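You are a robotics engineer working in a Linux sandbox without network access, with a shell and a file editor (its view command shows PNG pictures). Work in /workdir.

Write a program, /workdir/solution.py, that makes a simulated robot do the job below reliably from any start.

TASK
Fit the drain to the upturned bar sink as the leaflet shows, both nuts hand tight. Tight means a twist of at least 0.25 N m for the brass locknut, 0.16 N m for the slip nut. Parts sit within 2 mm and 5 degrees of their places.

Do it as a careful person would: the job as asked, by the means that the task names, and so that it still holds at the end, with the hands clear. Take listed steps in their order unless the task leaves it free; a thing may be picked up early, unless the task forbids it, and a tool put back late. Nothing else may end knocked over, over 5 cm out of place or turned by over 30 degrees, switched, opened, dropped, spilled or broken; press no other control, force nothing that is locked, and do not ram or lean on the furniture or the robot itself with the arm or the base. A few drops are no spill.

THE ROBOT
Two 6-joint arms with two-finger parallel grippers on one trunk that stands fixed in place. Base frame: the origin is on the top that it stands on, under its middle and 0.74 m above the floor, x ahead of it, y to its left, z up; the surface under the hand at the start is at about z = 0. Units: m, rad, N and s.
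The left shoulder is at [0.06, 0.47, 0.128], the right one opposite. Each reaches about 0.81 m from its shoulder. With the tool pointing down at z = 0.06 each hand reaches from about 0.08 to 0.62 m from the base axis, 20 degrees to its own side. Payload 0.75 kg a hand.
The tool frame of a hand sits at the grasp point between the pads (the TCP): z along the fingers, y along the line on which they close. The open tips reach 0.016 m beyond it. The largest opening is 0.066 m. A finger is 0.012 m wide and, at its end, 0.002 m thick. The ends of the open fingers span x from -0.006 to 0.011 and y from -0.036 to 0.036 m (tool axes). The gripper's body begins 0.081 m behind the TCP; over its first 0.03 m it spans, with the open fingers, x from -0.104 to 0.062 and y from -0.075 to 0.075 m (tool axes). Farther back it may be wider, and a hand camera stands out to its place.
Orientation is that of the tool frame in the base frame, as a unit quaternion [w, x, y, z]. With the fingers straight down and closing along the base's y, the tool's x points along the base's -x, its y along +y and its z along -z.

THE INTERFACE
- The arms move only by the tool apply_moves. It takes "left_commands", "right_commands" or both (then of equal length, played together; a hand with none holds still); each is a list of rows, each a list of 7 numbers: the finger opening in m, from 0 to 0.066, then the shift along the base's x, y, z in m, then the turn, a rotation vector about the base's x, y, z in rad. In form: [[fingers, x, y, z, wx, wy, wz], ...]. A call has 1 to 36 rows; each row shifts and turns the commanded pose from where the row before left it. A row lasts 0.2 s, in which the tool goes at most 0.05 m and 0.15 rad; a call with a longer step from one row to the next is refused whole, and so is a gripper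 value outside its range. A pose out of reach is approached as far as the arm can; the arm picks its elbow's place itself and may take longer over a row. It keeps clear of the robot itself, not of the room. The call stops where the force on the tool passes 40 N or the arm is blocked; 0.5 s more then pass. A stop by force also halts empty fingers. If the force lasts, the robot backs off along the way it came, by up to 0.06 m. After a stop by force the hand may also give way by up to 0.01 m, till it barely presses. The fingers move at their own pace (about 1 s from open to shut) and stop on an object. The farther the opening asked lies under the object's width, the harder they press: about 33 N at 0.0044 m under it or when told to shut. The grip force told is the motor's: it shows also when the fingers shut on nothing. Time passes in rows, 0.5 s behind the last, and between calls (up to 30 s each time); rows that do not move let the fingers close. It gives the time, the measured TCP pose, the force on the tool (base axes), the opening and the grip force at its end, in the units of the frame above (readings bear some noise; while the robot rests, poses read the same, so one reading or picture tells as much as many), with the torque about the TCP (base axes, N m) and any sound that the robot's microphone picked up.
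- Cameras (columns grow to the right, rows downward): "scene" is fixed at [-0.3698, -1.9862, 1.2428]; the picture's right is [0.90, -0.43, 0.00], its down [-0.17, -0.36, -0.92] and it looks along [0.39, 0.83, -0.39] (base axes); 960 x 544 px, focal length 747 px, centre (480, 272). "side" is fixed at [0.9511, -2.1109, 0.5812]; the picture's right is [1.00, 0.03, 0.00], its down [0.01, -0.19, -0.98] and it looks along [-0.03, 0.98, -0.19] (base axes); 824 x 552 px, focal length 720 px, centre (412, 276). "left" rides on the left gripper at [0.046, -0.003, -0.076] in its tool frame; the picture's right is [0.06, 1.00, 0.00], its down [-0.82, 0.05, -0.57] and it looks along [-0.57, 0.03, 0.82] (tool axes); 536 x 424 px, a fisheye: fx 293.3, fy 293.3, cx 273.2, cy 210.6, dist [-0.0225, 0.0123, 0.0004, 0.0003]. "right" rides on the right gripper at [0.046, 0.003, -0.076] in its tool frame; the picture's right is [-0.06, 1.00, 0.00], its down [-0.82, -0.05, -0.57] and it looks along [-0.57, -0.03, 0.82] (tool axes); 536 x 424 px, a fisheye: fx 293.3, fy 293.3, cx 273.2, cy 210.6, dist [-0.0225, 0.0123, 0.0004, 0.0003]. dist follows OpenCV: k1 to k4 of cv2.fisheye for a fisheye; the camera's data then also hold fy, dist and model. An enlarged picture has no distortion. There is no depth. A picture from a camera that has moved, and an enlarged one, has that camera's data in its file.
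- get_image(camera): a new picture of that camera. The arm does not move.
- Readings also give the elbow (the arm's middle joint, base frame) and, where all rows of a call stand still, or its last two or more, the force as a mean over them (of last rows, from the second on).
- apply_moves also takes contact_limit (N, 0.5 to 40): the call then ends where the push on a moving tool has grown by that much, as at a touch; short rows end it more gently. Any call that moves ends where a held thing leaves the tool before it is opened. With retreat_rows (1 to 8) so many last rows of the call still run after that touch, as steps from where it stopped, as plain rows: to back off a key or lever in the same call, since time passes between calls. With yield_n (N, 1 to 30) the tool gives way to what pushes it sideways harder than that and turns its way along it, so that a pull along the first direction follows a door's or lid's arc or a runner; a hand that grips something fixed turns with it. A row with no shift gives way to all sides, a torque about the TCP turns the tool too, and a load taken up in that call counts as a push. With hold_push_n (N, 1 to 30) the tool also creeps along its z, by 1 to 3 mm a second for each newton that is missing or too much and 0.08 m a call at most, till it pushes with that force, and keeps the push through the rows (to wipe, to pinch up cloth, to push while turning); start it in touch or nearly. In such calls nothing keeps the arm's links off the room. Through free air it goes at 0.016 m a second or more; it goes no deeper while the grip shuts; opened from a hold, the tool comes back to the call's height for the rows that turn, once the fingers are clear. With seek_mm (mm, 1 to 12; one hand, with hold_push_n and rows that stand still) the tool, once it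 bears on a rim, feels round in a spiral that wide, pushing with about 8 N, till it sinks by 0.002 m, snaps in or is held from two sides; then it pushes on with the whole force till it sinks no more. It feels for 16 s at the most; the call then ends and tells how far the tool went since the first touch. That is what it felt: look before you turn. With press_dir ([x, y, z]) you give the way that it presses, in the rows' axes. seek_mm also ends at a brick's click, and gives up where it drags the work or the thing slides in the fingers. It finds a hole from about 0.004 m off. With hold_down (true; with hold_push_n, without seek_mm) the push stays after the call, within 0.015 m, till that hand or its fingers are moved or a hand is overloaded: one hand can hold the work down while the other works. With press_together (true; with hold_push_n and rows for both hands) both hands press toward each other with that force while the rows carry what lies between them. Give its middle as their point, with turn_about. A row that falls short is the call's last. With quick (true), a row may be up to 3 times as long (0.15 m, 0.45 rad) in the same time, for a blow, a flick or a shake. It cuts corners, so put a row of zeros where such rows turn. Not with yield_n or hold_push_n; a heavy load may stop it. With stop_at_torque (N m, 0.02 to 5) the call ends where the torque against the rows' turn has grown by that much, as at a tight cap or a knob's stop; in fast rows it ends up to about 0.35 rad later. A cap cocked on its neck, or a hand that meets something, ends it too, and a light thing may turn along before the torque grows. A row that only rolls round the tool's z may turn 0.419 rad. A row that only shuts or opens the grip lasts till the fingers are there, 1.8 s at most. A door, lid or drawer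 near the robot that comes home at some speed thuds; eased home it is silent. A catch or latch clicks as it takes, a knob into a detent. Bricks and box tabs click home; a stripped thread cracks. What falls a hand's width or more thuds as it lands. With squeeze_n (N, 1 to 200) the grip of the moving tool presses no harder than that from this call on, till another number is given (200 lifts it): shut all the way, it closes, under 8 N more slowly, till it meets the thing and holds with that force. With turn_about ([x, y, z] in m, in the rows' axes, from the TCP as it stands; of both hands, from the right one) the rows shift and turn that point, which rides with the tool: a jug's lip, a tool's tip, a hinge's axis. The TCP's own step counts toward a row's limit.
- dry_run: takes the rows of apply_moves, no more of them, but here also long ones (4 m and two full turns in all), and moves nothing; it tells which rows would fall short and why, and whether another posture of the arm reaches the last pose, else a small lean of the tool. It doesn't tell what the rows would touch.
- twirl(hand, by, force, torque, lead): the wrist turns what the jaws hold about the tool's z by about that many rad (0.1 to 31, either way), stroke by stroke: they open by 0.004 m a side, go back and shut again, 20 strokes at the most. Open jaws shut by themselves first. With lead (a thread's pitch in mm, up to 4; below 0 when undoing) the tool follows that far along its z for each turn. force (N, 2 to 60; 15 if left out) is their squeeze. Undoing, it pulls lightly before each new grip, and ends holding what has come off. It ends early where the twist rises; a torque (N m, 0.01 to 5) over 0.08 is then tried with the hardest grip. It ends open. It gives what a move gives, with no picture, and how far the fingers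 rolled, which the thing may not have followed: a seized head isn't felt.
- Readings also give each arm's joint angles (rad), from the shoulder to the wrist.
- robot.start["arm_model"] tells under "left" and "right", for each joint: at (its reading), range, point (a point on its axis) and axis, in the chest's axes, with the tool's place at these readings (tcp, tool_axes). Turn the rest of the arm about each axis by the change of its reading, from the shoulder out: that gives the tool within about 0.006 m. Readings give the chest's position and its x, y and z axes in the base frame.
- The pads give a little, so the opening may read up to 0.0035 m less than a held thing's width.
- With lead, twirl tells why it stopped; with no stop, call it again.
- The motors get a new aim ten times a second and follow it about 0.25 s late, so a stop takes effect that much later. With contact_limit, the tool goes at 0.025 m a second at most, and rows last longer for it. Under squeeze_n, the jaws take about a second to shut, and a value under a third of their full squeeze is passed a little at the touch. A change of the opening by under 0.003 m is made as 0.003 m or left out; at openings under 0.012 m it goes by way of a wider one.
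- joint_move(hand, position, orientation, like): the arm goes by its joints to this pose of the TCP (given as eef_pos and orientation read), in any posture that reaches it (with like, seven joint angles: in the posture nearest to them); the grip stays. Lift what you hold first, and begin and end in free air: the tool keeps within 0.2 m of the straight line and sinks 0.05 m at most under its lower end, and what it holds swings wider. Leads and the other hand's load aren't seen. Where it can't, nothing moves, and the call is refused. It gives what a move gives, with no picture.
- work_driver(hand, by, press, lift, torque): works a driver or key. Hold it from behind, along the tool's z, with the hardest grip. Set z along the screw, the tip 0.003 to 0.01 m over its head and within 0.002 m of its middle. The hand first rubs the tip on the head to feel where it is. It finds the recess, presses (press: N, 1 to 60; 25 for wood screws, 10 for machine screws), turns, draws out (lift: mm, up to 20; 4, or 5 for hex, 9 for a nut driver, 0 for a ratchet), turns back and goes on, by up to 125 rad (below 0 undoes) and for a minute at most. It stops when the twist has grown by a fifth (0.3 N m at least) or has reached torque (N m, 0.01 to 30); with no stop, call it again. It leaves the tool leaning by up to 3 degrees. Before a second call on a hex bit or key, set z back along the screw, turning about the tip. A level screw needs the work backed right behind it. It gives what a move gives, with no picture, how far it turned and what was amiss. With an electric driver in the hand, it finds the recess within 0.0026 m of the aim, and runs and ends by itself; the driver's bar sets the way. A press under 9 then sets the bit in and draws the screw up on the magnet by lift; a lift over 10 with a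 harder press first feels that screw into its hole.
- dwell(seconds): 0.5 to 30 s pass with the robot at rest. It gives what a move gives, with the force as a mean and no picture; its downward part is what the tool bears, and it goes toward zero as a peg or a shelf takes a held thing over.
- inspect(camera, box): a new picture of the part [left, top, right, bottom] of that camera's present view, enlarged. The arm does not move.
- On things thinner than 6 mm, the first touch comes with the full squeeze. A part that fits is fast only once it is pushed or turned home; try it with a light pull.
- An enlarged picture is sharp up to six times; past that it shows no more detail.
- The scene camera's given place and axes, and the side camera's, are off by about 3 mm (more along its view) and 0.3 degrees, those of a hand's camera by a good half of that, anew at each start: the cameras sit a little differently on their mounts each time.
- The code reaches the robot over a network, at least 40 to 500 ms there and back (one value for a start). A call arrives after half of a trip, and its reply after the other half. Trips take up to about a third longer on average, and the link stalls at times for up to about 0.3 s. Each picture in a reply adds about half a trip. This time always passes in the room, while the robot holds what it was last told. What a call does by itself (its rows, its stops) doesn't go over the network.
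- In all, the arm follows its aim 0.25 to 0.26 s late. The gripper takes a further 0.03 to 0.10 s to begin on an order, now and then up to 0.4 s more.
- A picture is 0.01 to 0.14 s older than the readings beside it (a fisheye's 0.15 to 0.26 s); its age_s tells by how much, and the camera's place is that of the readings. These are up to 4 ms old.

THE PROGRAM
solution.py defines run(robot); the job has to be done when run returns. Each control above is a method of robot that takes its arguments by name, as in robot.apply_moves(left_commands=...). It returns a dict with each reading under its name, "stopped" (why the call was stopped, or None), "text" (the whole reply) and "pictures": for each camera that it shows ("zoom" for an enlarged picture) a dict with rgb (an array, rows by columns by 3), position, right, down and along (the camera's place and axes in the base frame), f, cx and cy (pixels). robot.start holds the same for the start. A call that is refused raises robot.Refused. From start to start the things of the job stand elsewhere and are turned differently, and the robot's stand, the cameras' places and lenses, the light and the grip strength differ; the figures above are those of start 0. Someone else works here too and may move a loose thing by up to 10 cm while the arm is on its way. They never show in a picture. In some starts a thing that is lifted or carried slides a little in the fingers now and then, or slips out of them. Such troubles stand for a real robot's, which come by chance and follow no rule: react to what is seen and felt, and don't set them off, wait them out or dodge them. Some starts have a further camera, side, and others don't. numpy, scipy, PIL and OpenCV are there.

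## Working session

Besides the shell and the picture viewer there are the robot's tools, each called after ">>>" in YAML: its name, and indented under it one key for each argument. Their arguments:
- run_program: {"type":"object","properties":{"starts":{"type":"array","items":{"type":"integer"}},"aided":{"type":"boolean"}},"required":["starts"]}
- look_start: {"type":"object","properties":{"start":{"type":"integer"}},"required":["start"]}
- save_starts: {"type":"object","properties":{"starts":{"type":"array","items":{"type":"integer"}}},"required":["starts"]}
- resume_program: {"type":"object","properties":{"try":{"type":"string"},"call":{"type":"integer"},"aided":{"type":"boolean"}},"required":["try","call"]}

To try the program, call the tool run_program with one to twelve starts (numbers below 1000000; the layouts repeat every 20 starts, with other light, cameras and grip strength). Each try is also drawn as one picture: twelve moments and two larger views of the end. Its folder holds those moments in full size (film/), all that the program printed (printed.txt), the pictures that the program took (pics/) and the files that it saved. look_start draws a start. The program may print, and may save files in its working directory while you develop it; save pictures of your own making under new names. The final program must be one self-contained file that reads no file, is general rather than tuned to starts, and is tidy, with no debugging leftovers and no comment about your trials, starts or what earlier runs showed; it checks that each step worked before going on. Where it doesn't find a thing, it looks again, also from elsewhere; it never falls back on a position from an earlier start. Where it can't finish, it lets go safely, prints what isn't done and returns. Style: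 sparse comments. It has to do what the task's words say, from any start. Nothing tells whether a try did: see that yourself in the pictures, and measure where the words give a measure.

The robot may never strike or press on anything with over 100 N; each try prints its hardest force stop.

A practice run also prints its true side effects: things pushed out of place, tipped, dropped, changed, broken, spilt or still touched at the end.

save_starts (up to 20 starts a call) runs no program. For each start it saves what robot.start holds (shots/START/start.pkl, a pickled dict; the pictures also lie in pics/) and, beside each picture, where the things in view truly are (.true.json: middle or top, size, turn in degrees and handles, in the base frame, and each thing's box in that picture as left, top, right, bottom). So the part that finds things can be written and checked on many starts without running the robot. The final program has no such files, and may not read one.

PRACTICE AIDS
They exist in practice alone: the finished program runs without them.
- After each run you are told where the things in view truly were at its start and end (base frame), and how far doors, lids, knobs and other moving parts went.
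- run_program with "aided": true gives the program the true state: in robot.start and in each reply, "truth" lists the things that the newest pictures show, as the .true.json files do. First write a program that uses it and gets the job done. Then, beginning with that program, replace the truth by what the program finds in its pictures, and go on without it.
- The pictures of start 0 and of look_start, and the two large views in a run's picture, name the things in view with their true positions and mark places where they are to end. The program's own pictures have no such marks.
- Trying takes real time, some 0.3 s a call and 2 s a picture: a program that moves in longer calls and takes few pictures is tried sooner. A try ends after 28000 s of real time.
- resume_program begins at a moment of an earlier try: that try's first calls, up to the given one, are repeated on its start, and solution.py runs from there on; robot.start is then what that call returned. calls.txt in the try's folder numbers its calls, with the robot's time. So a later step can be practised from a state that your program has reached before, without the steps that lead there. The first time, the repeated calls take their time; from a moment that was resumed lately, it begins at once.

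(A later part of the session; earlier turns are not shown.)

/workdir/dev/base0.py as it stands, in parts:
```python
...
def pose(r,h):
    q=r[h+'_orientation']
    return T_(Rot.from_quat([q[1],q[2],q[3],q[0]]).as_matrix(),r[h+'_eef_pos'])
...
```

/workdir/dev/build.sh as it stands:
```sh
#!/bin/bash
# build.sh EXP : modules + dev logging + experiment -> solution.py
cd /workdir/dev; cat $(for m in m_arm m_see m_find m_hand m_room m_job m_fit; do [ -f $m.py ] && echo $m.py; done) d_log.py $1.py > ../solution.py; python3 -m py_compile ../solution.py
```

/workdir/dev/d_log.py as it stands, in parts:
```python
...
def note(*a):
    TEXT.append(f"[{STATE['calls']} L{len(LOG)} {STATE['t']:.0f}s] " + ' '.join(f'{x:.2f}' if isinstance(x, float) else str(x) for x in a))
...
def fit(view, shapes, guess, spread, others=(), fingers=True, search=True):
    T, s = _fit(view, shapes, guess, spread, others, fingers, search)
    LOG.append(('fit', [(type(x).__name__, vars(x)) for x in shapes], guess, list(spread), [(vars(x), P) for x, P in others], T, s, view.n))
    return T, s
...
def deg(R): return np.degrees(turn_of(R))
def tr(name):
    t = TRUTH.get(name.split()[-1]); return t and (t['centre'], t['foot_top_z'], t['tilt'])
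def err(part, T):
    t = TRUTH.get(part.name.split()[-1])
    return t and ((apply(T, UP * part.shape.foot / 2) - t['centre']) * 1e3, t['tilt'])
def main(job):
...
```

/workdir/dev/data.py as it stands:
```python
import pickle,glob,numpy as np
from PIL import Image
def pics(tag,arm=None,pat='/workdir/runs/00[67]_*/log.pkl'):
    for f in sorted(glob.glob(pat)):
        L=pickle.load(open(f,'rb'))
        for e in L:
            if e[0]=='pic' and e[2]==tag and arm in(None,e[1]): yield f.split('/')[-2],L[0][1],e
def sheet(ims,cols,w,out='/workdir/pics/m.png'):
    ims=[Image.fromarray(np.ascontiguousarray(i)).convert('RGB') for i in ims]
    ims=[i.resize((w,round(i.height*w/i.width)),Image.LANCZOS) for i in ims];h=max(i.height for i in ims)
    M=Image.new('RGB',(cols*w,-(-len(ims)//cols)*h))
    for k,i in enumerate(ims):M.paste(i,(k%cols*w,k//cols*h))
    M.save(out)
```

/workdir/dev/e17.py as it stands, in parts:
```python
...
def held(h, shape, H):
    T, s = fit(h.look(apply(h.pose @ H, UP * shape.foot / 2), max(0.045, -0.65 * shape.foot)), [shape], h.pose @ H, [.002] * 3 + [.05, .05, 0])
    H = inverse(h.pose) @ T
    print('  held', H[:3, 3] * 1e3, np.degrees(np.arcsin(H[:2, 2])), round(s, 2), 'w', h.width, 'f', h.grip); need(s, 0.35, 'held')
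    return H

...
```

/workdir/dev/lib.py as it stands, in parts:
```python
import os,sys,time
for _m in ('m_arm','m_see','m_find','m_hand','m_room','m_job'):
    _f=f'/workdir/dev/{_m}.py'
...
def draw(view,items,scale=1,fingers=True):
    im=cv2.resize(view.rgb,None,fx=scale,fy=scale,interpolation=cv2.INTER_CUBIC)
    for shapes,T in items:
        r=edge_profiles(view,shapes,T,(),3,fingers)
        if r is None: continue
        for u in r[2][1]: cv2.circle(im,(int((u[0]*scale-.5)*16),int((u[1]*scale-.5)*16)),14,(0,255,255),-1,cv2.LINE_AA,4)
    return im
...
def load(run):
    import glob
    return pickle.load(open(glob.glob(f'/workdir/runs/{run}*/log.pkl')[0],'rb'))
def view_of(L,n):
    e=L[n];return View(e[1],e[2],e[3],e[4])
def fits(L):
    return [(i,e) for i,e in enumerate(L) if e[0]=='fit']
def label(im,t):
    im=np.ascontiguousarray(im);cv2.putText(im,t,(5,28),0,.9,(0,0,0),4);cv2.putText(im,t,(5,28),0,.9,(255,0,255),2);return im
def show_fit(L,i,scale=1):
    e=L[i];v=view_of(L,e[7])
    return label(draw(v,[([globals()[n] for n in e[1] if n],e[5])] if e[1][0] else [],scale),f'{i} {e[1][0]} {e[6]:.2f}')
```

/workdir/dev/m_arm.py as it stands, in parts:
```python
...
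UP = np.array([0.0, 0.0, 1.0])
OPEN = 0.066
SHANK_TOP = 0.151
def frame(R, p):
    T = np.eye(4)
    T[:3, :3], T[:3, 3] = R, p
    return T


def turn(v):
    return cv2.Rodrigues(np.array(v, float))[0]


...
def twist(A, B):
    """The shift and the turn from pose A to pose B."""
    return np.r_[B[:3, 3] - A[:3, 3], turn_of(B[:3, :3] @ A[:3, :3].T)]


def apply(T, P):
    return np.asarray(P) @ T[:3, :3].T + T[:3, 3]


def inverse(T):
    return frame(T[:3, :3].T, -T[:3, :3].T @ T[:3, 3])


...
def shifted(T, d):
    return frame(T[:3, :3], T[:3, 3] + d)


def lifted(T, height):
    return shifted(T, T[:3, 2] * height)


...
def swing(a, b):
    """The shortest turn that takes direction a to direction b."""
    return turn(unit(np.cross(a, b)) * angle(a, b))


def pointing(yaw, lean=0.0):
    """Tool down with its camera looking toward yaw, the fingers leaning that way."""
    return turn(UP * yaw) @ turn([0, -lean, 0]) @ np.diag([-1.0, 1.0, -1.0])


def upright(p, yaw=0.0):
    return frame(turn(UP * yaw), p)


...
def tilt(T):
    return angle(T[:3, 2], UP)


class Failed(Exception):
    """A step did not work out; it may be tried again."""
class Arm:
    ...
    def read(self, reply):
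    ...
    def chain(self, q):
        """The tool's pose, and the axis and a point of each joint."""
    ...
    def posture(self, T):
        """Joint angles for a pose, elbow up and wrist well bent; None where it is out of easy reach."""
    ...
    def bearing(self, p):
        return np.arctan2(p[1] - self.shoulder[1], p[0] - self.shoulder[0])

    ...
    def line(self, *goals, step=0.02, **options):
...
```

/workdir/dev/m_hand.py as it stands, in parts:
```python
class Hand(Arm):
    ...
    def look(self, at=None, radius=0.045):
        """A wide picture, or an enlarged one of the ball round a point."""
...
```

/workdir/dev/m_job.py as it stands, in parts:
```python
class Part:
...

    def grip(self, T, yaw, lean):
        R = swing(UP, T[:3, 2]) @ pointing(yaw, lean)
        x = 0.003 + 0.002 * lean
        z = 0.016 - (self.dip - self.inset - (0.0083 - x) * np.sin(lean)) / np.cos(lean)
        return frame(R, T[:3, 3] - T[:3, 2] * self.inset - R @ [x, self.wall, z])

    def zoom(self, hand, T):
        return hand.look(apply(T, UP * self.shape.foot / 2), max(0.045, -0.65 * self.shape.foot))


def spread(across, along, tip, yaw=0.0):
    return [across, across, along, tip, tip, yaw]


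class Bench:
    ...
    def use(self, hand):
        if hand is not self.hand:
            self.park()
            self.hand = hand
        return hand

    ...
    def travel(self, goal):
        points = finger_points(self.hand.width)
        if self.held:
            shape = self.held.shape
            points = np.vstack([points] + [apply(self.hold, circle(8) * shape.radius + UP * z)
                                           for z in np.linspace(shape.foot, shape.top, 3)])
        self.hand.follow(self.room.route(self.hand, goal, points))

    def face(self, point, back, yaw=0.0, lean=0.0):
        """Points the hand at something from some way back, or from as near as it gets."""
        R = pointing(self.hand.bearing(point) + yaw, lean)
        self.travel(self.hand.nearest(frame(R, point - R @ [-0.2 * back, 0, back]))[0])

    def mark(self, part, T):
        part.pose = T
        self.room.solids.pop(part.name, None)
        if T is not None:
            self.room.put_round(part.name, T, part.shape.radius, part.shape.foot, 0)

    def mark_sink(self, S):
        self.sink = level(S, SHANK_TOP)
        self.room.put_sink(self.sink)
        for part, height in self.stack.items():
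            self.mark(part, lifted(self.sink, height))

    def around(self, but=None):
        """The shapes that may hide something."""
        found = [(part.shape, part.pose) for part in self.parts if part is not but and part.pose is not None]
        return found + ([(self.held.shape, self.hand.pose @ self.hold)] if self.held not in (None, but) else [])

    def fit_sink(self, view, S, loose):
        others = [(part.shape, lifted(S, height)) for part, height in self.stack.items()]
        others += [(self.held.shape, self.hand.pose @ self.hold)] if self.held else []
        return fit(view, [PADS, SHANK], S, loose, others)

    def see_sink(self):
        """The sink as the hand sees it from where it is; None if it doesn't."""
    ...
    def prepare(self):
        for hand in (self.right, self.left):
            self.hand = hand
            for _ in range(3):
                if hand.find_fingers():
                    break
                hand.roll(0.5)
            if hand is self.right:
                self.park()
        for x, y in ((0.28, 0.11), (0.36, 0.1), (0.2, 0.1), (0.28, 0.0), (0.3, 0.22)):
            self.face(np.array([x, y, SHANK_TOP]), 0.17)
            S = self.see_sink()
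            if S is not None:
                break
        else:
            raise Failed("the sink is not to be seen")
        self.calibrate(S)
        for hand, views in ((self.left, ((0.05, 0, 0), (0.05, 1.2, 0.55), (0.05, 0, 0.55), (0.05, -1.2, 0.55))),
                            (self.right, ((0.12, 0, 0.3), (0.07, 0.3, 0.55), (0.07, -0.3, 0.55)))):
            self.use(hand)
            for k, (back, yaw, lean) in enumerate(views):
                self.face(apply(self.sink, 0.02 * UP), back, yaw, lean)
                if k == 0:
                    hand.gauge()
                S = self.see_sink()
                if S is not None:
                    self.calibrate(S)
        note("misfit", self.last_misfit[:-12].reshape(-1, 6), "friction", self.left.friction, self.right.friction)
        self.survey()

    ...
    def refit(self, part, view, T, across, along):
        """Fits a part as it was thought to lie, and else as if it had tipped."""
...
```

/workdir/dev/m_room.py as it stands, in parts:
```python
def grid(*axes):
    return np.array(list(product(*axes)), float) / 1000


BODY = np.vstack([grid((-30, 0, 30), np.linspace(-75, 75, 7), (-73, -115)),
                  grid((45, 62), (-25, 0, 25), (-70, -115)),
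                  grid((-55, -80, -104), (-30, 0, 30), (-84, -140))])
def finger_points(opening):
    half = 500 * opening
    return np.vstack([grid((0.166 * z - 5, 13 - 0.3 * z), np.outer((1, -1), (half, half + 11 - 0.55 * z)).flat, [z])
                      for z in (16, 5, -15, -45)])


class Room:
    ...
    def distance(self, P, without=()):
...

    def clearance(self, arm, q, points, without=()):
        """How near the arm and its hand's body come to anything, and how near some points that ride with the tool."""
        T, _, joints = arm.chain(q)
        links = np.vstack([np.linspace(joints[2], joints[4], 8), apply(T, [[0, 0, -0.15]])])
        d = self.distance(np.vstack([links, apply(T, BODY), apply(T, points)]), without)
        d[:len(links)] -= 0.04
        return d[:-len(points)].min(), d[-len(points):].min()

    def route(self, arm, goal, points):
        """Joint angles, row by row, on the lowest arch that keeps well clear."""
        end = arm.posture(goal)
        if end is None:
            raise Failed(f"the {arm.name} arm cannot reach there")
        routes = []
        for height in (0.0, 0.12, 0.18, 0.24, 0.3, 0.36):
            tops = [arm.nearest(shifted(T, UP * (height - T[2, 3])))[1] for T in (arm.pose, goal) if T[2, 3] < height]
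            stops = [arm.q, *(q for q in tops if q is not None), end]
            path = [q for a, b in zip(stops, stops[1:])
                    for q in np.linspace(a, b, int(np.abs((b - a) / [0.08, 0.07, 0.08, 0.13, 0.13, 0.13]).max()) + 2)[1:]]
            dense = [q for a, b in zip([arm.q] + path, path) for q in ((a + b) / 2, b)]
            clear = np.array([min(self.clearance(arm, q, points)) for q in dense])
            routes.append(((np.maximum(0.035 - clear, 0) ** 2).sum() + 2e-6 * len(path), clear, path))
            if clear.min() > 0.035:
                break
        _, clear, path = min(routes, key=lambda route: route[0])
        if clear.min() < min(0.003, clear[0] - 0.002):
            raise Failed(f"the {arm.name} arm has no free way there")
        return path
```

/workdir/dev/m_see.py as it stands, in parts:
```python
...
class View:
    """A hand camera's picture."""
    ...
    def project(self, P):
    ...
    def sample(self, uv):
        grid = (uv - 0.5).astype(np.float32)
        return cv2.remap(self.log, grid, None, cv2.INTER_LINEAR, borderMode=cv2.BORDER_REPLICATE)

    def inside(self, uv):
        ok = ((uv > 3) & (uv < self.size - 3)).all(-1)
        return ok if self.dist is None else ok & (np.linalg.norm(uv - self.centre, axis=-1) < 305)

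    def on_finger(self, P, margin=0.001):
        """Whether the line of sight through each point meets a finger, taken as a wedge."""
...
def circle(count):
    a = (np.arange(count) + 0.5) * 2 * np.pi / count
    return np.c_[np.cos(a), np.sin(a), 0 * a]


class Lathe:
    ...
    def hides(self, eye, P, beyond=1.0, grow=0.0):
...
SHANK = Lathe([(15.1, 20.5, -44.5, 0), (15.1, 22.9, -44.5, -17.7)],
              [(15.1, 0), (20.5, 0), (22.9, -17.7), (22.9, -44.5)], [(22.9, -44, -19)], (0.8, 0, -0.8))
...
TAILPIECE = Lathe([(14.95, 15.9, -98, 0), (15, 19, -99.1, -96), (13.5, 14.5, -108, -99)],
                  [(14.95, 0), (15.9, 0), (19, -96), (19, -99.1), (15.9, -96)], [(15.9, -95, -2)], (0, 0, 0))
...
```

```bash
cd /workdir/dev; python3 - <<'E'
s=open('m_room.py').read()
a=s.index('    def clearance(');b=s.index('    def route(')
s=s[:a]+'''    def clearance(self, arm, q, points, without=()):
        """How near the arm, and some points that ride with its tool, come to anything."""
        T, _, joints = arm.chain(q)
        links = np.vstack([np.linspace(joints[2], joints[4], 8), apply(T, [[0, 0, -0.15]])])
        d = self.distance(np.vstack([links, apply(T, points)]), without)
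        d[:len(links)] -= 0.04
        return d.min()

'''+s[b:]
s=s.replace("min(self.clearance(arm, q, points))","self.clearance(arm, q, points)")
open('m_room.py','w').write(s)

s=open('m_job.py').read()
a=s.index('    def grip(self, T, yaw, lean):');b=s.index('    def zoom(')
s=s[:a]+'''    def hold(self, lean):
        """Its pose in the frame of a tool that leans from its axis."""
        R, x = pointing(0, lean), 0.003 + 0.002 * lean
        z = 0.016 - (self.dip - self.inset - (0.0083 - x) * np.sin(lean)) / np.cos(lean)
        return inverse(frame(R, -UP * self.inset - R @ [x, self.wall, z]))

'''+s[b:]
s=s.replace('''def spread(across''','''def grip(T, hold, yaw):
    """The pose of a tool that holds a round part at T."""
    return frame(swing(UP, T[:3, 2]) @ turn(UP * yaw), T[:3, 3]) @ inverse(hold)


def hold_of(tool, T):
    R = tool[:3, :3].T @ T[:3, :3]
    return frame(R @ turn(UP * np.arctan2(-R[1, 0], R[1, 1])), apply(inverse(tool), T[:3, 3]))


def spread(across''')
s=s.replace("points = finger_points(self.hand.width)","points = np.vstack([BODY, finger_points(self.hand.width)])")
s+='''
    def search(self, part, near):
        """Looks for a part round where it was last, then all over the bench."""
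        sink, board = self.sink[:3, 3], self.board[:3, 3]
        places = [near, board, board + [0.1, 0.03, 0], board + [-0.1, 0.03, 0], board + [0, -0.15, 0], sink,
                  sink + [0.15, -0.08, 0], sink + [-0.15, -0.05, 0], sink + [0, 0.18, 0], sink + [0.15, 0.08, 0]]
        for yaw, (x, y, _) in product((0.0, 0.9), places):
            self.use(self.right if y < sink[1] - 0.1 else self.left)
            try:
                self.hand.fingers(OPEN)
                self.face(np.array([x, y, 0.03]), 0.24 if self.hand is self.right else 0.3, yaw)
            except Failed:
                continue
            view = self.hand.look()
            if self.spot(part, view) or self.hand is self.left and self.spot(part, view, SHANK_TOP + SHANK.foot):
                return
        raise Failed(f"the {part.name} is not to be seen")
'''
open('m_job.py','w').write(s)
s=open('m_find.py').read()
s+='''

def stands_out(view, shape, T, others):
    """How much a ring's top differs from what lies round it in the way that its colour should, from -1 to 1."""
    inner, outer = (apply(T, circle(48) * (shape.radius + d)) for d in (-0.003, 0.006))
    seen = view.inside(view.project(outer)) & ~view.on_finger(inner) & ~view.on_finger(outer)
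    for (solid, place), P in product(others, (inner, outer)):
        seen &= ~solid.hides(apply(inverse(place), view.eye), apply(inverse(place), P))
    inner, outer = view.sample(view.project(np.array([inner, outer])))
    return float(np.tanh((inner - outer)[seen] @ shape.tone / 0.25).sum() / max(seen.sum(), 12))
'''
open('m_find.py','w').write(s)
E
cat > m_fit.py <<'E'


class Handling(Bench):
    """Picking parts up and bringing them onto the drain."""

    def stance(self, hand, T, hold, rise, part=None):
        """The cost and the yaw of the best way to hold a part at T; with the part named, the fingers need room too."""
        best, own = (np.inf, 0.0), [part.name] if part else []
        for by in sorted(np.arange(-3, 3.1, 0.2), key=abs):
            cost, yaw = 0.08 * abs(by), hand.bearing(T[:3, 3]) + by
            if cost >= best[0]:
                break
            G = grip(T, hold, yaw)
            q = hand.posture(G)
            if q is None or hand.posture(shifted(G, T[:3, 2] * rise)) is None:
                continue
            cost += 0.5 * (max(0, 0.025 - self.room.clearance(hand, q, BODY, own)) / 0.017) ** 2
            if part:
                fingers = apply(G, finger_points(part.opening))
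                cost += 0.5 * (max(0, 0.006 - self.room.distance(fingers, own + ["table", "board"]).min()) / 0.005) ** 2
                cost += 30 * max(0, 0.002 - self.room.distance(fingers, own).min())
            best = min(best, (cost, yaw))
        return best

    def plan(self, part, T, goal, hands):
        """The cheapest way to take a part from T to a goal: cost, hand, hold and yaw."""
        best = (np.inf, None, None, 0.0)
        for lean, hand in product(np.arange(0, 1.01, 0.1), hands):
            cost, hold = lean + 4 * max(0, lean - part.lean), part.hold(lean)
            if cost < best[0]:
                cost += self.stance(hand, goal, hold, 0.04)[0]
            if cost < best[0]:
                here, yaw = self.stance(hand, T, hold, part.dip + 0.03, part)
                if cost + here < best[0]:
                    best = (cost + here, hand, hold, yaw)
        return best

    def free_spots(self, part):
        """Places on the board where the part could stand, those nearest to the left arm first."""
        P = apply(self.board, grid(range(-40, 101, 20), range(-60, 61, 20), [8]))
        P = P[self.room.distance(P, [part.name, "board", "table"]) > part.shape.radius + 0.012]
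        P = P[np.argsort(np.linalg.norm(P - self.left.shoulder, axis=1))]
        return [upright([x, y, self.board[2, 3] - part.shape.foot]) for x, y, _ in P]

    def goal(self, part):
        return lifted(self.sink, (self.tailpiece.seat if part is self.slip_nut else 0) - part.lead[2])

    def fetch(self, part):
        """Gets a part into a hand that can fit it; where neither reaches both, the right hands it on by the board."""
        best = self.plan(part, part.pose, self.goal(part), (self.left, self.right))
        note("plan", part.name, best[0], best[1] and best[1].name, best[1] and np.degrees(np.arccos(-best[2][2, 2])), np.degrees(best[3]))
        if best[0] > part.lean + 0.3:
            onward = [(self.plan(part, T, self.goal(part), [self.left])[0], T) for T in self.free_spots(part)[:12]]
            cost, spot = min(onward, key=lambda way: way[0], default=(np.inf, None))
            first = self.plan(part, part.pose, spot, [self.right]) if cost < np.inf else (np.inf,)
            note("relay", cost, first[0], None if spot is None else spot[:3, 3] * 1e3)
            if 0.15 + cost + first[0] < best[0]:
                self.pick(part, *first[1:])
                self.set_down(spot)
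                best = self.plan(part, part.pose, self.goal(part), (self.left, self.right))
        if best[1] is None:
            raise Failed(f"the {part.name} is out of reach")
        self.pick(part, *best[1:])

    def sight(self, part, across=0.003):
        T, support = self.refit(part, part.zoom(self.hand, part.pose), part.pose, across, 0.003)
        note("  sight", support, T[:3, 3] * 1e3, np.degrees(tilt(T)), "err", err(part, T), "F", self.hand.force)
        if support < 0.42:
            self.mark(part, None)
            raise Failed(f"the {part.name} is not where it was")
        self.mark(part, T)
        return T

    def descend(self, goal, axis, touch=9.0):
        """Down to a pose in short steps, or until the tool bears on something."""
        hand = self.hand
        free = min(hand.force[2], 6.0)
        for _ in range(12):
            left = (hand.pose[:3, 3] - goal[:3, 3]) @ axis
            if left < 0.0008 or hand.force[2] > free + touch:
                break
            hand.line(shifted(goal, axis * max(0, left - max(0.004, left / 3))), step=0.003)
        note("  down", twist(hand.pose, goal)[:3] * 1e3, hand.force)

    def pick(self, part, hand, hold, yaw):
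        self.use(hand).fingers(part.opening)
        T = part.pose
        self.travel(grip(lifted(T, part.dip + 0.03), hold, yaw))
        self.mark(part, fit(hand.look(), [part.shape], T, spread(0.006, 0.004, 0.02), self.around(part))[0])
        for height in (part.dip + 0.015, part.dip + 0.005, part.dip / 2)[:3 if part.dip > 0.02 else 2]:
            hand.line(grip(lifted(self.sight(part), height), hold, yaw), step=0.006)
        T = self.sight(part, 0.002)
        self.descend(grip(T, hold, yaw), T[:3, 2])
        T = self.sight(part, 0.002)
        off = twist(hand.pose, grip(T, hold, yaw))[:3]
        note("  off", off @ hand.pose[:3, :3] * 1e3, off * 1e3)
        if np.linalg.norm(np.cross(off, T[:3, 2])) > 0.002 or off @ T[:3, 2] < -0.0012 and hand.force[2] < 10:
            hand.nudge(off, hold[:3, 3])
        hand.fingers(0.0, part.squeeze)
        if abs(hand.width - part.width) > 0.004:
            note("  width", hand.width * 1e3)
            hand.fingers(part.opening)
            raise Failed(f"the fingers missed the {part.name}")
        self.held, self.hold = part, hold_of(hand.pose, T)
        self.mark(part, None)
        hand.line(shifted(hand.pose, T[:3, 2] * 0.035), step=0.008)
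        self.see_held()

    def see_held(self, view=None, others=()):
        """Where the part sits in the fingers now."""
        part, hand = self.held, self.hand
        if hand.width < part.width * 0.4:
            self.held = None
            raise Failed(f"the {part.name} has slipped out")
        close = view is not None
        view = view or part.zoom(hand, hand.pose @ self.hold)
        guess = hand.pose @ self.hold
        T, support = fit(view, [part.shape], guess, spread(0.001, 0.001, 0.02) if close else spread(0.002, 0.003, 0.05), others)
        if support < 0.55:
            U, share = fit(view, [part.shape], guess, spread(0.003, part.dip / 4 + 0.002, 0.15), others)
            if share > support + 0.05:
                T, support = U, share
        if not close: note("  held", support, hold_of(hand.pose, T)[:3, 3] * 1e3, np.degrees(np.arcsin(hold_of(hand.pose, T)[:2, 2])), hand.width * 1e3)
        self.part_support = support
        if support < 0.33:
            raise Failed(f"the {part.name} is not to be seen in the fingers")
        self.hold = hold_of(hand.pose, T)

    def let_go(self):
        part, hand = self.held, self.hand
        self.mark(part, hand.pose @ self.hold)
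        self.held = None
        hand.fingers(0.016 if part.wall else part.opening)
        self.withdraw()

    def withdraw(self):
        hand = self.hand
        up = shifted(hand.pose, UP * 0.025)
        hand.line(up, lifted(up, -0.045), step=0.012)

    def set_down(self, spot):
        yaw = self.stance(self.hand, spot, self.hold, 0.03, self.held)[1]
        self.travel(grip(lifted(spot, 0.03), self.hold, yaw))
        self.see_held()
        self.hand.line(grip(lifted(spot, 0.012), self.hold, yaw), step=0.005)
        self.descend(grip(spot, self.hold, yaw), UP, 6.0)
        self.let_go()

    def compare(self):
        """The held part's leading edge in the frame of what it goes onto, both from one picture."""
        hand, part = self.hand, self.held
        if part is self.slip_nut:
            view = hand.look(apply(hand.pose @ self.hold, -0.02 * UP), 0.05)
            self.see_held(view, [(TAILPIECE, self.target)])
            self.target, support = fit(view, [TAILPIECE], self.target, spread(0.002, 0.002, 0.015), self.around(self.tailpiece))
        else:
            view = hand.look(apply(self.target, -0.01 * UP), 0.06)
            self.see_held(view, [(SHANK, self.target)])
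            self.target, support = self.fit_sink(view, self.target, spread(0.002, 0.002, 0.012, 0.012))
        E = inverse(self.target) @ hand.pose @ self.hold
        note("  rel", apply(E, part.lead) * 1e3, np.degrees(E[:2, 2]), self.part_support, support, "H", self.hold[:3, 3] * 1e3, "S", self.target[:3, 3] * 1e3, deg(self.target[:3, :3])[:2], "F", hand.force)
        if support < 0.3:
            raise Failed("the drain is not to be seen")
        return apply(E, part.lead)

    def over(self, height):
        return grip(lifted(self.target, height - self.held.lead[2]), self.hold, self.yaw)

    def nudge(self, by):
        self.hand.nudge(self.target[:3, :3] @ by, apply(self.hold, self.held.lead))

    def centre(self, aim, tolerance, until=-np.inf):
        """Nudges the held part's leading edge to a place in the target's frame."""
        for _ in range(6):
            at = self.compare()
            off = aim - at
            if at[2] < until or np.hypot(*off[:2]) < tolerance and abs(off[2]) < 0.0008 + tolerance / 2:
                break
            if np.linalg.norm(off) > 0.008:
                raise Failed(f"the {self.held.name} is far off its way")
            self.nudge(off)
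        return at

    def lower(self, height, tolerance):
        self.hand.line(self.over(height), step=0.003)
        return self.centre(UP * height, tolerance)

    def insert(self, depth):
        """Into a close fit: where the part lands on the rim, it is lifted and tried again a little to one side."""
        self.lower(0.003, 0.0006)
        for side in (np.zeros(3), np.zeros(3), *circle(4) * 0.0004):
            at = self.centre(UP * 0.0015 + side, 0.00035, until=-0.0015)
            if at[2] > -0.0015:
                self.nudge(side - at - UP * 0.003)
                at = self.compare()
            if at[2] < -0.0015:
                break
        else:
            raise Failed(f"the {self.held.name} does not go in")
        for _ in range(8):
            if at[2] < 0.001 - depth:
                break
            self.hand.line(self.over(max(-depth, at[2] - 0.006)), step=0.002)
            last, at = at, self.compare()
            if at[2] > last[2] - 0.0005 and self.hand.force[2] > 10:
                break
        if at[2] > -0.005:
            raise Failed(f"the {self.held.name} sticks")

    def put(self, part):
        hand, goal = self.hand, self.goal(part)
        cost, self.yaw = self.stance(hand, goal, self.hold, 0.04)
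        if cost > 2:
            raise Failed(f"the {part.name} sits badly in the fingers")
        self.travel(grip(lifted(goal, 0.035), self.hold, self.yaw))
        self.see_held()
        if part is self.slip_nut:
            self.target = fit(hand.look(), [TAILPIECE], self.tailpiece.pose, spread(0.004, 0.003, 0.03), self.around(self.tailpiece))[0]
        else:
            self.target = self.see_sink()
            if self.target is None:
                raise Failed("the sink is not to be seen")
            self.mark_sink(self.target)
        self.lower(0.026 if part is self.slip_nut else 0.016, 0.003)
        if part is self.gasket:
            tips = apply(inverse(self.hold), grid((-2.3, 8.3), [0], [16]))[:, 2].min()
            self.lower(max(0.002, 0.004 + part.shape.foot - tips), 0.0008)
        elif part in (self.washer, self.locknut):
            self.lower(0.005, 0.0015)
            self.lower(-0.004, 0.0015)
            self.lower(-0.013, 0.0007)
        else:
            self.lower(0.012, 0.0015)
            self.insert(0.008 if part is self.tailpiece else 0.016)
        self.let_go()
E
cat > e22.py <<'E'


def job(robot):
    b = Handling(robot); b.prepare()
    for part in b.parts:
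        if part.pose is None: b.search(part, b.board[:3, 3])
        for k in range(4):
            try:
                if b.held is None:
                    if part.pose is None: b.search(part, near)
                    near = part.pose[:3, 3]
                    b.fetch(part)
                b.put(part); break
            except Failed as e:
                note('FAILED', e); print('FAILED', e)
                if b.hand.width < part.width * .4: b.held = None
                b.withdraw()
        else: return
        b.hand.look()
        b.stack[part] = part.seat if part is not b.locknut else -0.017; b.mark_sink(b.sink)
        note('DONE', part.name, tr(part.name), tr('sink')); print('DONE', part.name, tr(part.name))
run = main(job)
E
./build.sh e22
```

```text
(no output)
```

>>> run_program:
  starts: [23,8,5]
  aided: true

```text
start 23: the program ran to its end; ended at 187 s after 122 calls; force stops 0; side effects: none; picture: runs/036_start23/film.png
truly, at the start (base frame, m): drain gasket middle [0.194, -0.105, 0.023], turned -78.0 degrees; friction washer middle [0.213, -0.199, 0.022], turned -78.0 degrees; flanged tailpiece middle [0.373, -0.116, 0.058], turned -78.0 degrees; brass locknut middle [0.372, -0.044, 0.019], turned 84.0 degrees; slip nut middle [0.314, -0.216, 0.022], turned 168.0 degrees; drain parts board middle [0.285, -0.135, 0.01], turned -78.0 degrees; sink drain leaflet middle [0.546, -0.107, 0.133], turned -91.0 degrees; upturned bar sink middle [0.302, 0.14, 0.076], turned -90.0 degrees; screen panel middle [0.81, 0.37, 0.149], turned -90.0 degrees
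truly, at the end (base frame, m): drain gasket middle [0.302, 0.14, 0.122], turned -71.0 degrees; friction washer middle [0.29, 0.112, 0.131], turned -32.0 degrees; flanged tailpiece middle [0.373, -0.116, 0.058], turned -78.0 degrees; brass locknut middle [0.372, -0.044, 0.019], turned 84.0 degrees; slip nut middle [0.314, -0.216, 0.022], turned 168.0 degrees; drain parts board middle [0.285, -0.135, 0.01], turned -78.0 degrees; sink drain leaflet middle [0.546, -0.107, 0.133], turned -91.0 degrees; upturned bar sink middle [0.302, 0.14, 0.076], turned -90.0 degrees
FAILED the gasket is not to be seen in the fingers
DONE gasket ([0.302, 0.14, 0.122], [0.107, 0.137], 17)
FAILED the right arm was stopped in row 22 (right hand): the held thing left the tool; the commanded pose is now the measured one
FAILED the washer has slipped out
FAILED the washer is not where it was
FAILED the washer is not where it was
real 159 cpu 14 pictures 57

start 8: the program ran to its end; ended at 400 s after 333 calls; force stops 0; side effects: none; picture: runs/036_start8/film.png
truly, at the start (base frame, m): drain gasket middle [0.17, -0.113, 0.023], turned -92.0 degrees; friction washer middle [0.166, -0.209, 0.022], turned -92.0 degrees; flanged tailpiece middle [0.341, -0.169, 0.058], turned -92.0 degrees; brass locknut middle [0.37, -0.261, 0.015], turned -15.0 degrees; slip nut middle [0.37, -0.095, 0.022], turned 117.0 degrees; sink drain leaflet middle [0.522, -0.2, 0.133], turned -90.0 degrees; drain parts board middle [0.251, -0.165, 0.01], turned -92.0 degrees
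truly, at the end (base frame, m): drain gasket middle [0.252, 0.091, 0.108], turned -66.0 degrees; friction washer middle [0.251, 0.091, 0.112], turned -46.0 degrees; flanged tailpiece middle [0.252, 0.09, 0.197], turned -60.0 degrees; brass locknut middle [0.252, 0.09, 0.127], turned 56.0 degrees; slip nut middle [0.252, 0.09, 0.158], turned 147.0 degrees; upturned bar sink middle [0.252, 0.09, 0.076], turned -90.0 degrees; drain parts board middle [0.251, -0.166, 0.01], turned -93.0 degrees; sink drain leaflet middle [0.522, -0.2, 0.133], turned -90.0 degrees
DONE gasket ([0.252, 0.089, 0.122], [0.105, 0.139], 22)
DONE washer ([0.251, 0.088, 0.126], [0.108, 0.143], 22)
DONE locknut ([0.251, 0.089, 0.135], [0.119, 0.151], 15)
FAILED the tailpiece is far off its way
DONE tailpiece ([0.252, 0.09, 0.197], [0.143, 0.251], 0)
FAILED the slip nut is far off its way
DONE slip nut ([0.252, 0.09, 0.158], [0.148, 0.167], 0)
real 460 cpu 18 pictures 161

start 5: the program ran to its end; ended at 156 s after 112 calls; force stops 0; side effects: none; picture: runs/036_start5/film.png
truly, at the start (base frame, m): drain gasket middle [0.126, -0.092, 0.023], turned -85.0 degrees; friction washer middle [0.135, -0.187, 0.022], turned -85.0 degrees; flanged tailpiece middle [0.303, -0.123, 0.058], turned -85.0 degrees; brass locknut middle [0.201, -0.069, 0.019], turned -4.0 degrees; slip nut middle [0.319, -0.229, 0.018], turned 13.0 degrees; sink drain leaflet middle [0.47, -0.151, 0.133], turned -89.0 degrees; screen panel middle [0.71, 0.37, 0.149], turned -90.0 degrees; drain parts board middle [0.213, -0.132, 0.01], turned -85.0 degrees; rough butcher block middle [0.77, -0.36, 0.155], turned -90.0 degrees; upturned bar sink middle [0.202, 0.14, 0.076], turned -90.0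 degrees
truly, at the end (base frame, m): drain gasket middle [0.208, 0.135, 0.141], turned -110.0 degrees; friction washer middle [0.214, 0.122, 0.134], turned 12.0 degrees; flanged tailpiece middle [0.303, -0.123, 0.058], turned -85.0 degrees; brass locknut middle [0.201, -0.069, 0.019], turned -4.0 degrees; slip nut middle [0.319, -0.229, 0.018], turned 13.0 degrees; upturned bar sink middle [0.202, 0.138, 0.076], turned -90.0 degrees; drain parts board middle [0.213, -0.132, 0.01], turned -85.0 degrees; sink drain leaflet middle [0.47, -0.151, 0.133], turned -89.0 degrees; screen panel middle [0.71, 0.37, 0.149], turned -90.0 degrees
DONE gasket ([0.202, 0.137, 0.141], [0.119, 0.164], 30)
FAILED the right arm was stopped in row 3 (right hand): the held thing left the tool; the commanded pose is now the measured one
FAILED the washer sits badly in the fingers
FAILED the right arm cannot reach there
real 158 cpu 10 pictures 58
```

```bash
cd /workdir; sed -n '/plan gasket/,$p' runs/036_start23/trace.txt | sed 's/array//g' | cut -c1-190; echo; sed -n '/plan gasket/,$p' runs/036_start5/trace.txt | sed 's/array//g'| cut -c1-190
```

```text
[43 L103 54s] plan gasket 0.20 left 11.46 -76.73
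[48 L112 69s]   sight 0.83 [ 192.7 -106.1   25.8] 0.44 err (([-1.3, -1.1,  1.3]), 0) F [-2.8 14.  -0.8]
[50 L116 72s]   sight 0.83 [ 193.1 -106.2   26. ] 0.46 err (([-0.9, -1.3,  1.5]), 0) F [ 2.  -7.5 -1.9]
[52 L120 73s]   sight 0.82 [ 192.7 -106.3   25.6] 0.43 err (([-1.3, -1.3,  1. ]), 0) F [ 0.4 -2.3  3.5]
[55 L123 77s]   down [ 0.1 -1.8  0.6] [-1.2  7.6  0.8]
[56 L126 77s]   sight 0.78 [ 192.7 -106.1   25.8] 0.54 err (([-1.3, -1.1,  1.2]), 0) F [-1.2  7.6  0.8]
[56 L126 77s]   off [-2.5 -2.2 -1. ] [-1.6 -2.7  1.5]
[60 L133 84s]   held 0.26 [ 7.2 27.4  9.8] [-1.8 12.7] 4.40
[60 L133 84s] FAILED the gasket is not to be seen in the fingers
[63 L139 90s]   held 0.79 [ 1.2 26.9 17.4] [-10.5   0.5] 4.40
[65 L145 90s] sink 0.73 [298.9 140.9 151.1] [0.  0.2 0.5]
[67 L150 94s]   rel [ 0.2 -0.2 20.1] [-0.4  0.6] 0.81 0.81 H [ 1.1 27.2 17.7] S [298.  140.8 150.6] [-0.1 -0. ] F [ 1.  -0.6  4. ]
[69 L155 95s]   rel [-0.4  0.4 15.2] [-0.7  0.4] 0.81 0.77 H [ 1.  27.2 17.9] S [298.4 140.8 150.8] [-0.2  0.1] F [ 1.1 -1.7  4.3]
[71 L160 98s]   rel [ 0.3 -0.4  2.6] [-0.4 -0.1] 0.77 0.82 H [ 1.  27.4 18.1] S [298.  141.  150.1] [-0.3 -0. ] F [ 0.4 -1.2  3.7]
[74 L164 101s] DONE gasket ([0.302, 0.14, 0.122], [0.107, 0.137], 17) ([0.302, 0.14, 0.076], [0.0, 0.151], 0)
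[74 L164 101s] plan washer 0.75 right 40.11 25.99
[79 L173 111s]   sight 0.73 [ 211.8 -194.9   22.8] 0.65 err (([-1.2,  4.1,  0.1]), 0) F [-0.6  0.3  4.9]
[81 L177 113s]   sight 0.72 [ 211.9 -194.9   22.7] 0.63 err (([-1.1,  4.1, -0.1]), 0) F [0.2 0.  3.8]
[83 L181 114s]   sight 0.66 [ 211.6 -194.8   22.3] 0.65 err (([-1.4,  4.3, -0.4]), 0) F [-0.5  0.5  2.9]
[85 L183 117s]   down [ 0.2  0.7 -0.2] [-0.2 -0.8  4. ]
[86 L191 117s]   sight 0.59 [ 211.4 -194.8   22.2] 0.65 err (([-1.6,  4.2, -0.6]), 0) F [-0.2 -0.8  4. ]
[86 L191 117s]   off [-0.   0.7  0.7] [ 0.1  0.8 -0.5]
[89 L196 121s]   held 0.55 [ 2.6 -0.1 13.6] [-39.7  -0.1] 57.30
[90 L197 128s] STOP stopped in row 22 (right hand): the held thing left the tool; the commanded pose is now the measured one
[90 L197 128s] FAILED the right arm was stopped in row 22 (right hand): the held thing left the tool; the commanded pose is now the measured one
[92 L199 131s] FAILED the washer has slipped out
[97 L213 138s] spot washer 0.68 0.40 [373.1 -39.7  19.3] 10.32 err (([  83.2, -151.6, -112.4]), 61)
[101 L226 142s] spot washer 0.65 0.36 [373.8 -44.1  17.6] 14.69 err (([  83.6, -156. , -114.1]), 61)
[105 L234 147s] spot washer 0.45 0.63 [374.3 -40.1   9.5] 2.94 err (([  84.3, -152.1, -122.2]), 61)
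[105 L234 147s] plan washer 1.04 left 11.46 -46.91
[105 L234 147s] relay 0.37 1.28 [272.9 -74.7  13.5]
[110 L248 159s]   sight 0.35 [371.8 -41.   12.8] 18.46 err (([  81.7, -153.3, -118.9]), 61) F [ 0.8 -1.6  2.4]
[110 L248 159s] FAILED the washer is not where it was
[116 L258 171s] spot washer 0.44 0.64 [373.1 -40.5   9.2] 1.12 err (([  83.1, -152.5, -122.6]), 61)
[116 L258 171s] plan washer 1.23 left 11.46 -81.41
[116 L258 171s] relay 0.37 1.41 [272.9 -74.7  13.5]
[121 L272 183s]   sight 0.25 [375.  -40.   10.1] 13.32 err (([  85. , -151.8, -121.6]), 61) F [-2.9  4.5  1.1]
[121 L272 183s] FAILED the washer is not where it was

[43 L103 57s] plan gasket 0.93 right 40.11 102.60
[47 L111 68s]   sight 0.68 [129.1 -93.4  22.3] 0.29 err (([ 3.1, -1.4, -2.2]), 0) F [0.6 1.5 2.9]
[49 L120 71s]   sight 0.57 [128.9 -93.6  22.2] 1.01 err (([ 2.9, -1.6, -2.4]), 0) F [1.9 0.6 3.6]
[51 L129 72s]   sight 0.53 [128.8 -93.1  22.7] 1.02 err (([ 2.8, -1.2, -1.9]), 0) F [-2.3 -6.4  0.9]
[53 L131 76s]   down [-1.2  0.1 -0.3] [1.7 1.1 2.4]
[54 L139 76s]   sight 0.51 [128.8 -93.7  22.4] 1.27 err (([ 2.8, -1.7, -2.1]), 0) F [1.7 1.1 2.4]
[54 L139 76s]   off [0.2 0.7 0.4] [-0.7 -0.  -0.4]
[57 L145 80s]   held 0.53 [ 2.9 26.2 12.5] [-40.   -2.4] 5.10
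[59 L150 85s]   held 0.51 [ 2.9 26.2 12.4] [-39.9  -2.5] 5.10
[61 L156 85s] sink 0.69 [202.4 142.1 150.5] [-0.3  0.   0.7]
[63 L162 89s]   rel [ 0.9  0.7 17.8] [0.6 0.2] 0.44 0.70 H [ 2.7 26.  12.3] S [202.  141.5 150.8] [-0.3  0.1] F [-0.4  2.7  4.5]
[65 L168 91s]   rel [0.4 1.1 3.3] [-0.4 -1.3] 0.54 0.74 H [ 1.5 27.1 13.3] S [202.  141.4 150. ] [-0.2  0. ] F [ 2.9 10.2  2.1]
[67 L174 93s]   rel [-0.2 -0.1  2.6] [-0.4 -0.9] 0.50 0.69 H [ 1.5 27.1 13.4] S [202.2 141.2 150.4] [-0.2  0.2] F [-0.4 -1.5 -3.3]
[69 L180 95s]   rel [-0.3  1.6  6.2] [0.2 0.3] 0.49 0.68 H [ 1.5 27.7 15.3] S [201.9 141.4 150.2] [-0.2  0. ] F [-1.9 -4.7 -4.7]
[71 L186 97s]   rel [-1.  -0.4  8.4] [0.4 1.4] 0.45 0.71 H [ 1.5 27.8 15.3] S [201.9 141.4 150.1] [-0.1 -0.1] F [-0.4 -0.7 -1.8]
[73 L192 99s]   rel [-0.5  1.1  8.4] [0.4 0.9] 0.47 0.64 H [ 1.6 27.7 15.3] S [201.9 141.3 150.1] [ 0.  -0.2] F [2.5 8.9 3.3]
[75 L198 101s]   rel [ 0.4 -0.1  4.2] [-0.1 -0.4] 0.50 0.68 H [ 1.2 27.8 14.7] S [202.2 141.  150.5] [-0.2 -0.1] F [ 1.8  1.1 -0.8]
[79 L203 107s] DONE gasket ([0.202, 0.137, 0.141], [0.119, 0.164], 30) ([0.202, 0.14, 0.076], [0.0, 0.151], 0)
[79 L203 107s] plan washer 0.66 right 34.38 28.59
[83 L211 117s]   sight 0.81 [ 138.4 -187.6   20.9] 0.50 err (([ 3.4, -0.6, -1.8]), 0) F [-0.8  2.1  4.2]
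[85 L215 120s]   sight 0.80 [ 138.2 -187.8   20.7] 0.47 err (([ 3.2, -0.8, -2.1]), 0) F [-1.7  0.5  4.1]
[87 L219 121s]   sight 0.73 [ 138.2 -188.2   20.9] 0.52 err (([ 3.2, -1.2, -1.9]), 0) F [ 0.4 -1.6  3.6]
[90 L222 125s]   down [-0.7  0.7  2.2] [ 0.2 -0.7  2.1]
[91 L225 125s]   sight 0.65 [ 138.2 -187.8   21.2] 0.59 err (([ 3.2, -0.8, -1.6]), 0) F [ 0.2 -0.7  2.1]
[91 L225 125s]   off [-0.8  0.8 -2.2] [-0.9  0.5  2.3]
[94 L230 129s]   held 0.63 [ 2.2 -0.2  9.9] [-34.   -0.3] 58.50
[96 L234 136s]   held 0.71 [ 2.3 -0.2  9.8] [-34.5  -0.3] 58.50
[98 L240 136s] sink 0.60 [201.9 142.4 150.4] [-0.4  0.   0.4]
[100 L245 140s]   rel [ 1.   2.2 18. ] [-0.3 -0.2] 0.71 0.54 H [ 2.2 -0.2  9.8] S [202.  142.4 150.1] [-0.5  0.2] F [-0.1  0.2  1.7]
[102 L251 142s]   rel [-0.3  2.3  1.2] [ -0.7 -11.2] 0.60 0.64 H [ 1.1 -0.2 10.6] S [201.9 142.2 149.9] [-1.5  0.2] F [ 4.2 15.3  4.2]
[104 L256 144s]   rel [-0.9 -1.4  6.7] [ -0.6 -10.4] 0.68 0.62 H [ 1.3 -0.3 10.2] S [202.1 142.4 150.1] [-1.4  0.3] F [-1.3 -6.5 -4.1]
[106 L261 146s]   rel [-0.1 -0.3  8.7] [ -1.5 -11.5] 0.71 0.61 H [ 2.1 -0.1  9.6] S [201.9 142.3 150.1] [-1.3  0.2] F [1.7 8.9 2.6]
[108 L266 148s]   rel [0.3 0.2 6.5] [ -1.6 -11.8] 0.74 0.63 H [ 2.  -0.2  9.7] S [202.1 142.3 150.1] [-1.3  0.3] F [2.1 9.5 3.7]
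[110 L272 150s]   rel [0.9 0.8 0.9] [ -0.7 -19.1] 0.60 0.58 H [ 2.2 -0.4  9.9] S [202.1 143.7 147.8] [-1.1  0.4] F [ -3.4 -15.8  -0.8]
[111 L273 153s] STOP stopped in row 3 (right hand): the held thing left the tool; the commanded pose is now the measured one
[111 L273 153s] FAILED the right arm was stopped in row 3 (right hand): the held thing left the tool; the commanded pose is now the measured one
[112 L274 156s] FAILED the washer sits badly in the fingers
```

```bash
cd /workdir/dev; python3 - <<'E'
s=open('lib.py').read()
a=s.index('def view_of(')
s=s[:a]+'''def view_of(L,n):
    e=L[n];p=dict(e[1]);p['rgb']=cv2.imdecode(p['rgb'],1);return View(p,e[2],e[3],e[4])
def shape_of(kind,d):
    x=object.__new__(globals()[kind]);x.__dict__.update(d);return x
def fits(L):
    return [(i,e) for i,e in enumerate(L) if e[0]=='fit']
def label(im,t):
    im=np.ascontiguousarray(im);cv2.putText(im,t,(5,28),0,.9,(0,0,0),4);cv2.putText(im,t,(5,28),0,.9,(255,0,255),2);return im
def show_view(L,n,scale=1):
    v=view_of(L,n);best={}
    for i,e in fits(L):
        if e[7]==n:
            k=str(e[1][-1][1].get('radius'))+str(e[1][-1][1].get('foot'))
            if k not in best or e[6]>best[k][6]: best[k]=e
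    return label(draw(v,[([shape_of(*x) for x in e[1]],e[5]) for e in best.values()],scale),f'{n} '+' '.join(f'{e[6]:.2f}' for e in best.values()))
'''
s=s.replace("'m_room','m_job')","'m_room','m_job','m_fit')")
open('lib.py','w').write(s)
E
cat > sv.py <<'E'
from lib import *
# sv.py RUN a:b | n ... [w=WIDTH] : views at or just before log index n (or all within a:b), with their fits
L=load(sys.argv[1]);V=[i for i,e in enumerate(L) if e[0]=='view'];idx=[];w=None;raw=False
for a in sys.argv[2:]:
    if a=='raw': raw=True
    elif a[:2]=='w=': w=int(a[2:])
    elif ':' in a: lo,hi=map(int,a.split(':'));idx+=[i for i in V if lo<=i<=hi]
    else: idx.append(max(i for i in V if i<=int(a)))
c=min(len(idx),4 if len(idx)<=12 else 5)
sheet([label(view_of(L,i).rgb,str(i)) if raw else show_view(L,i) for i in idx],c,w or min(450,1500//c))
E
```

```text
(no output)
```

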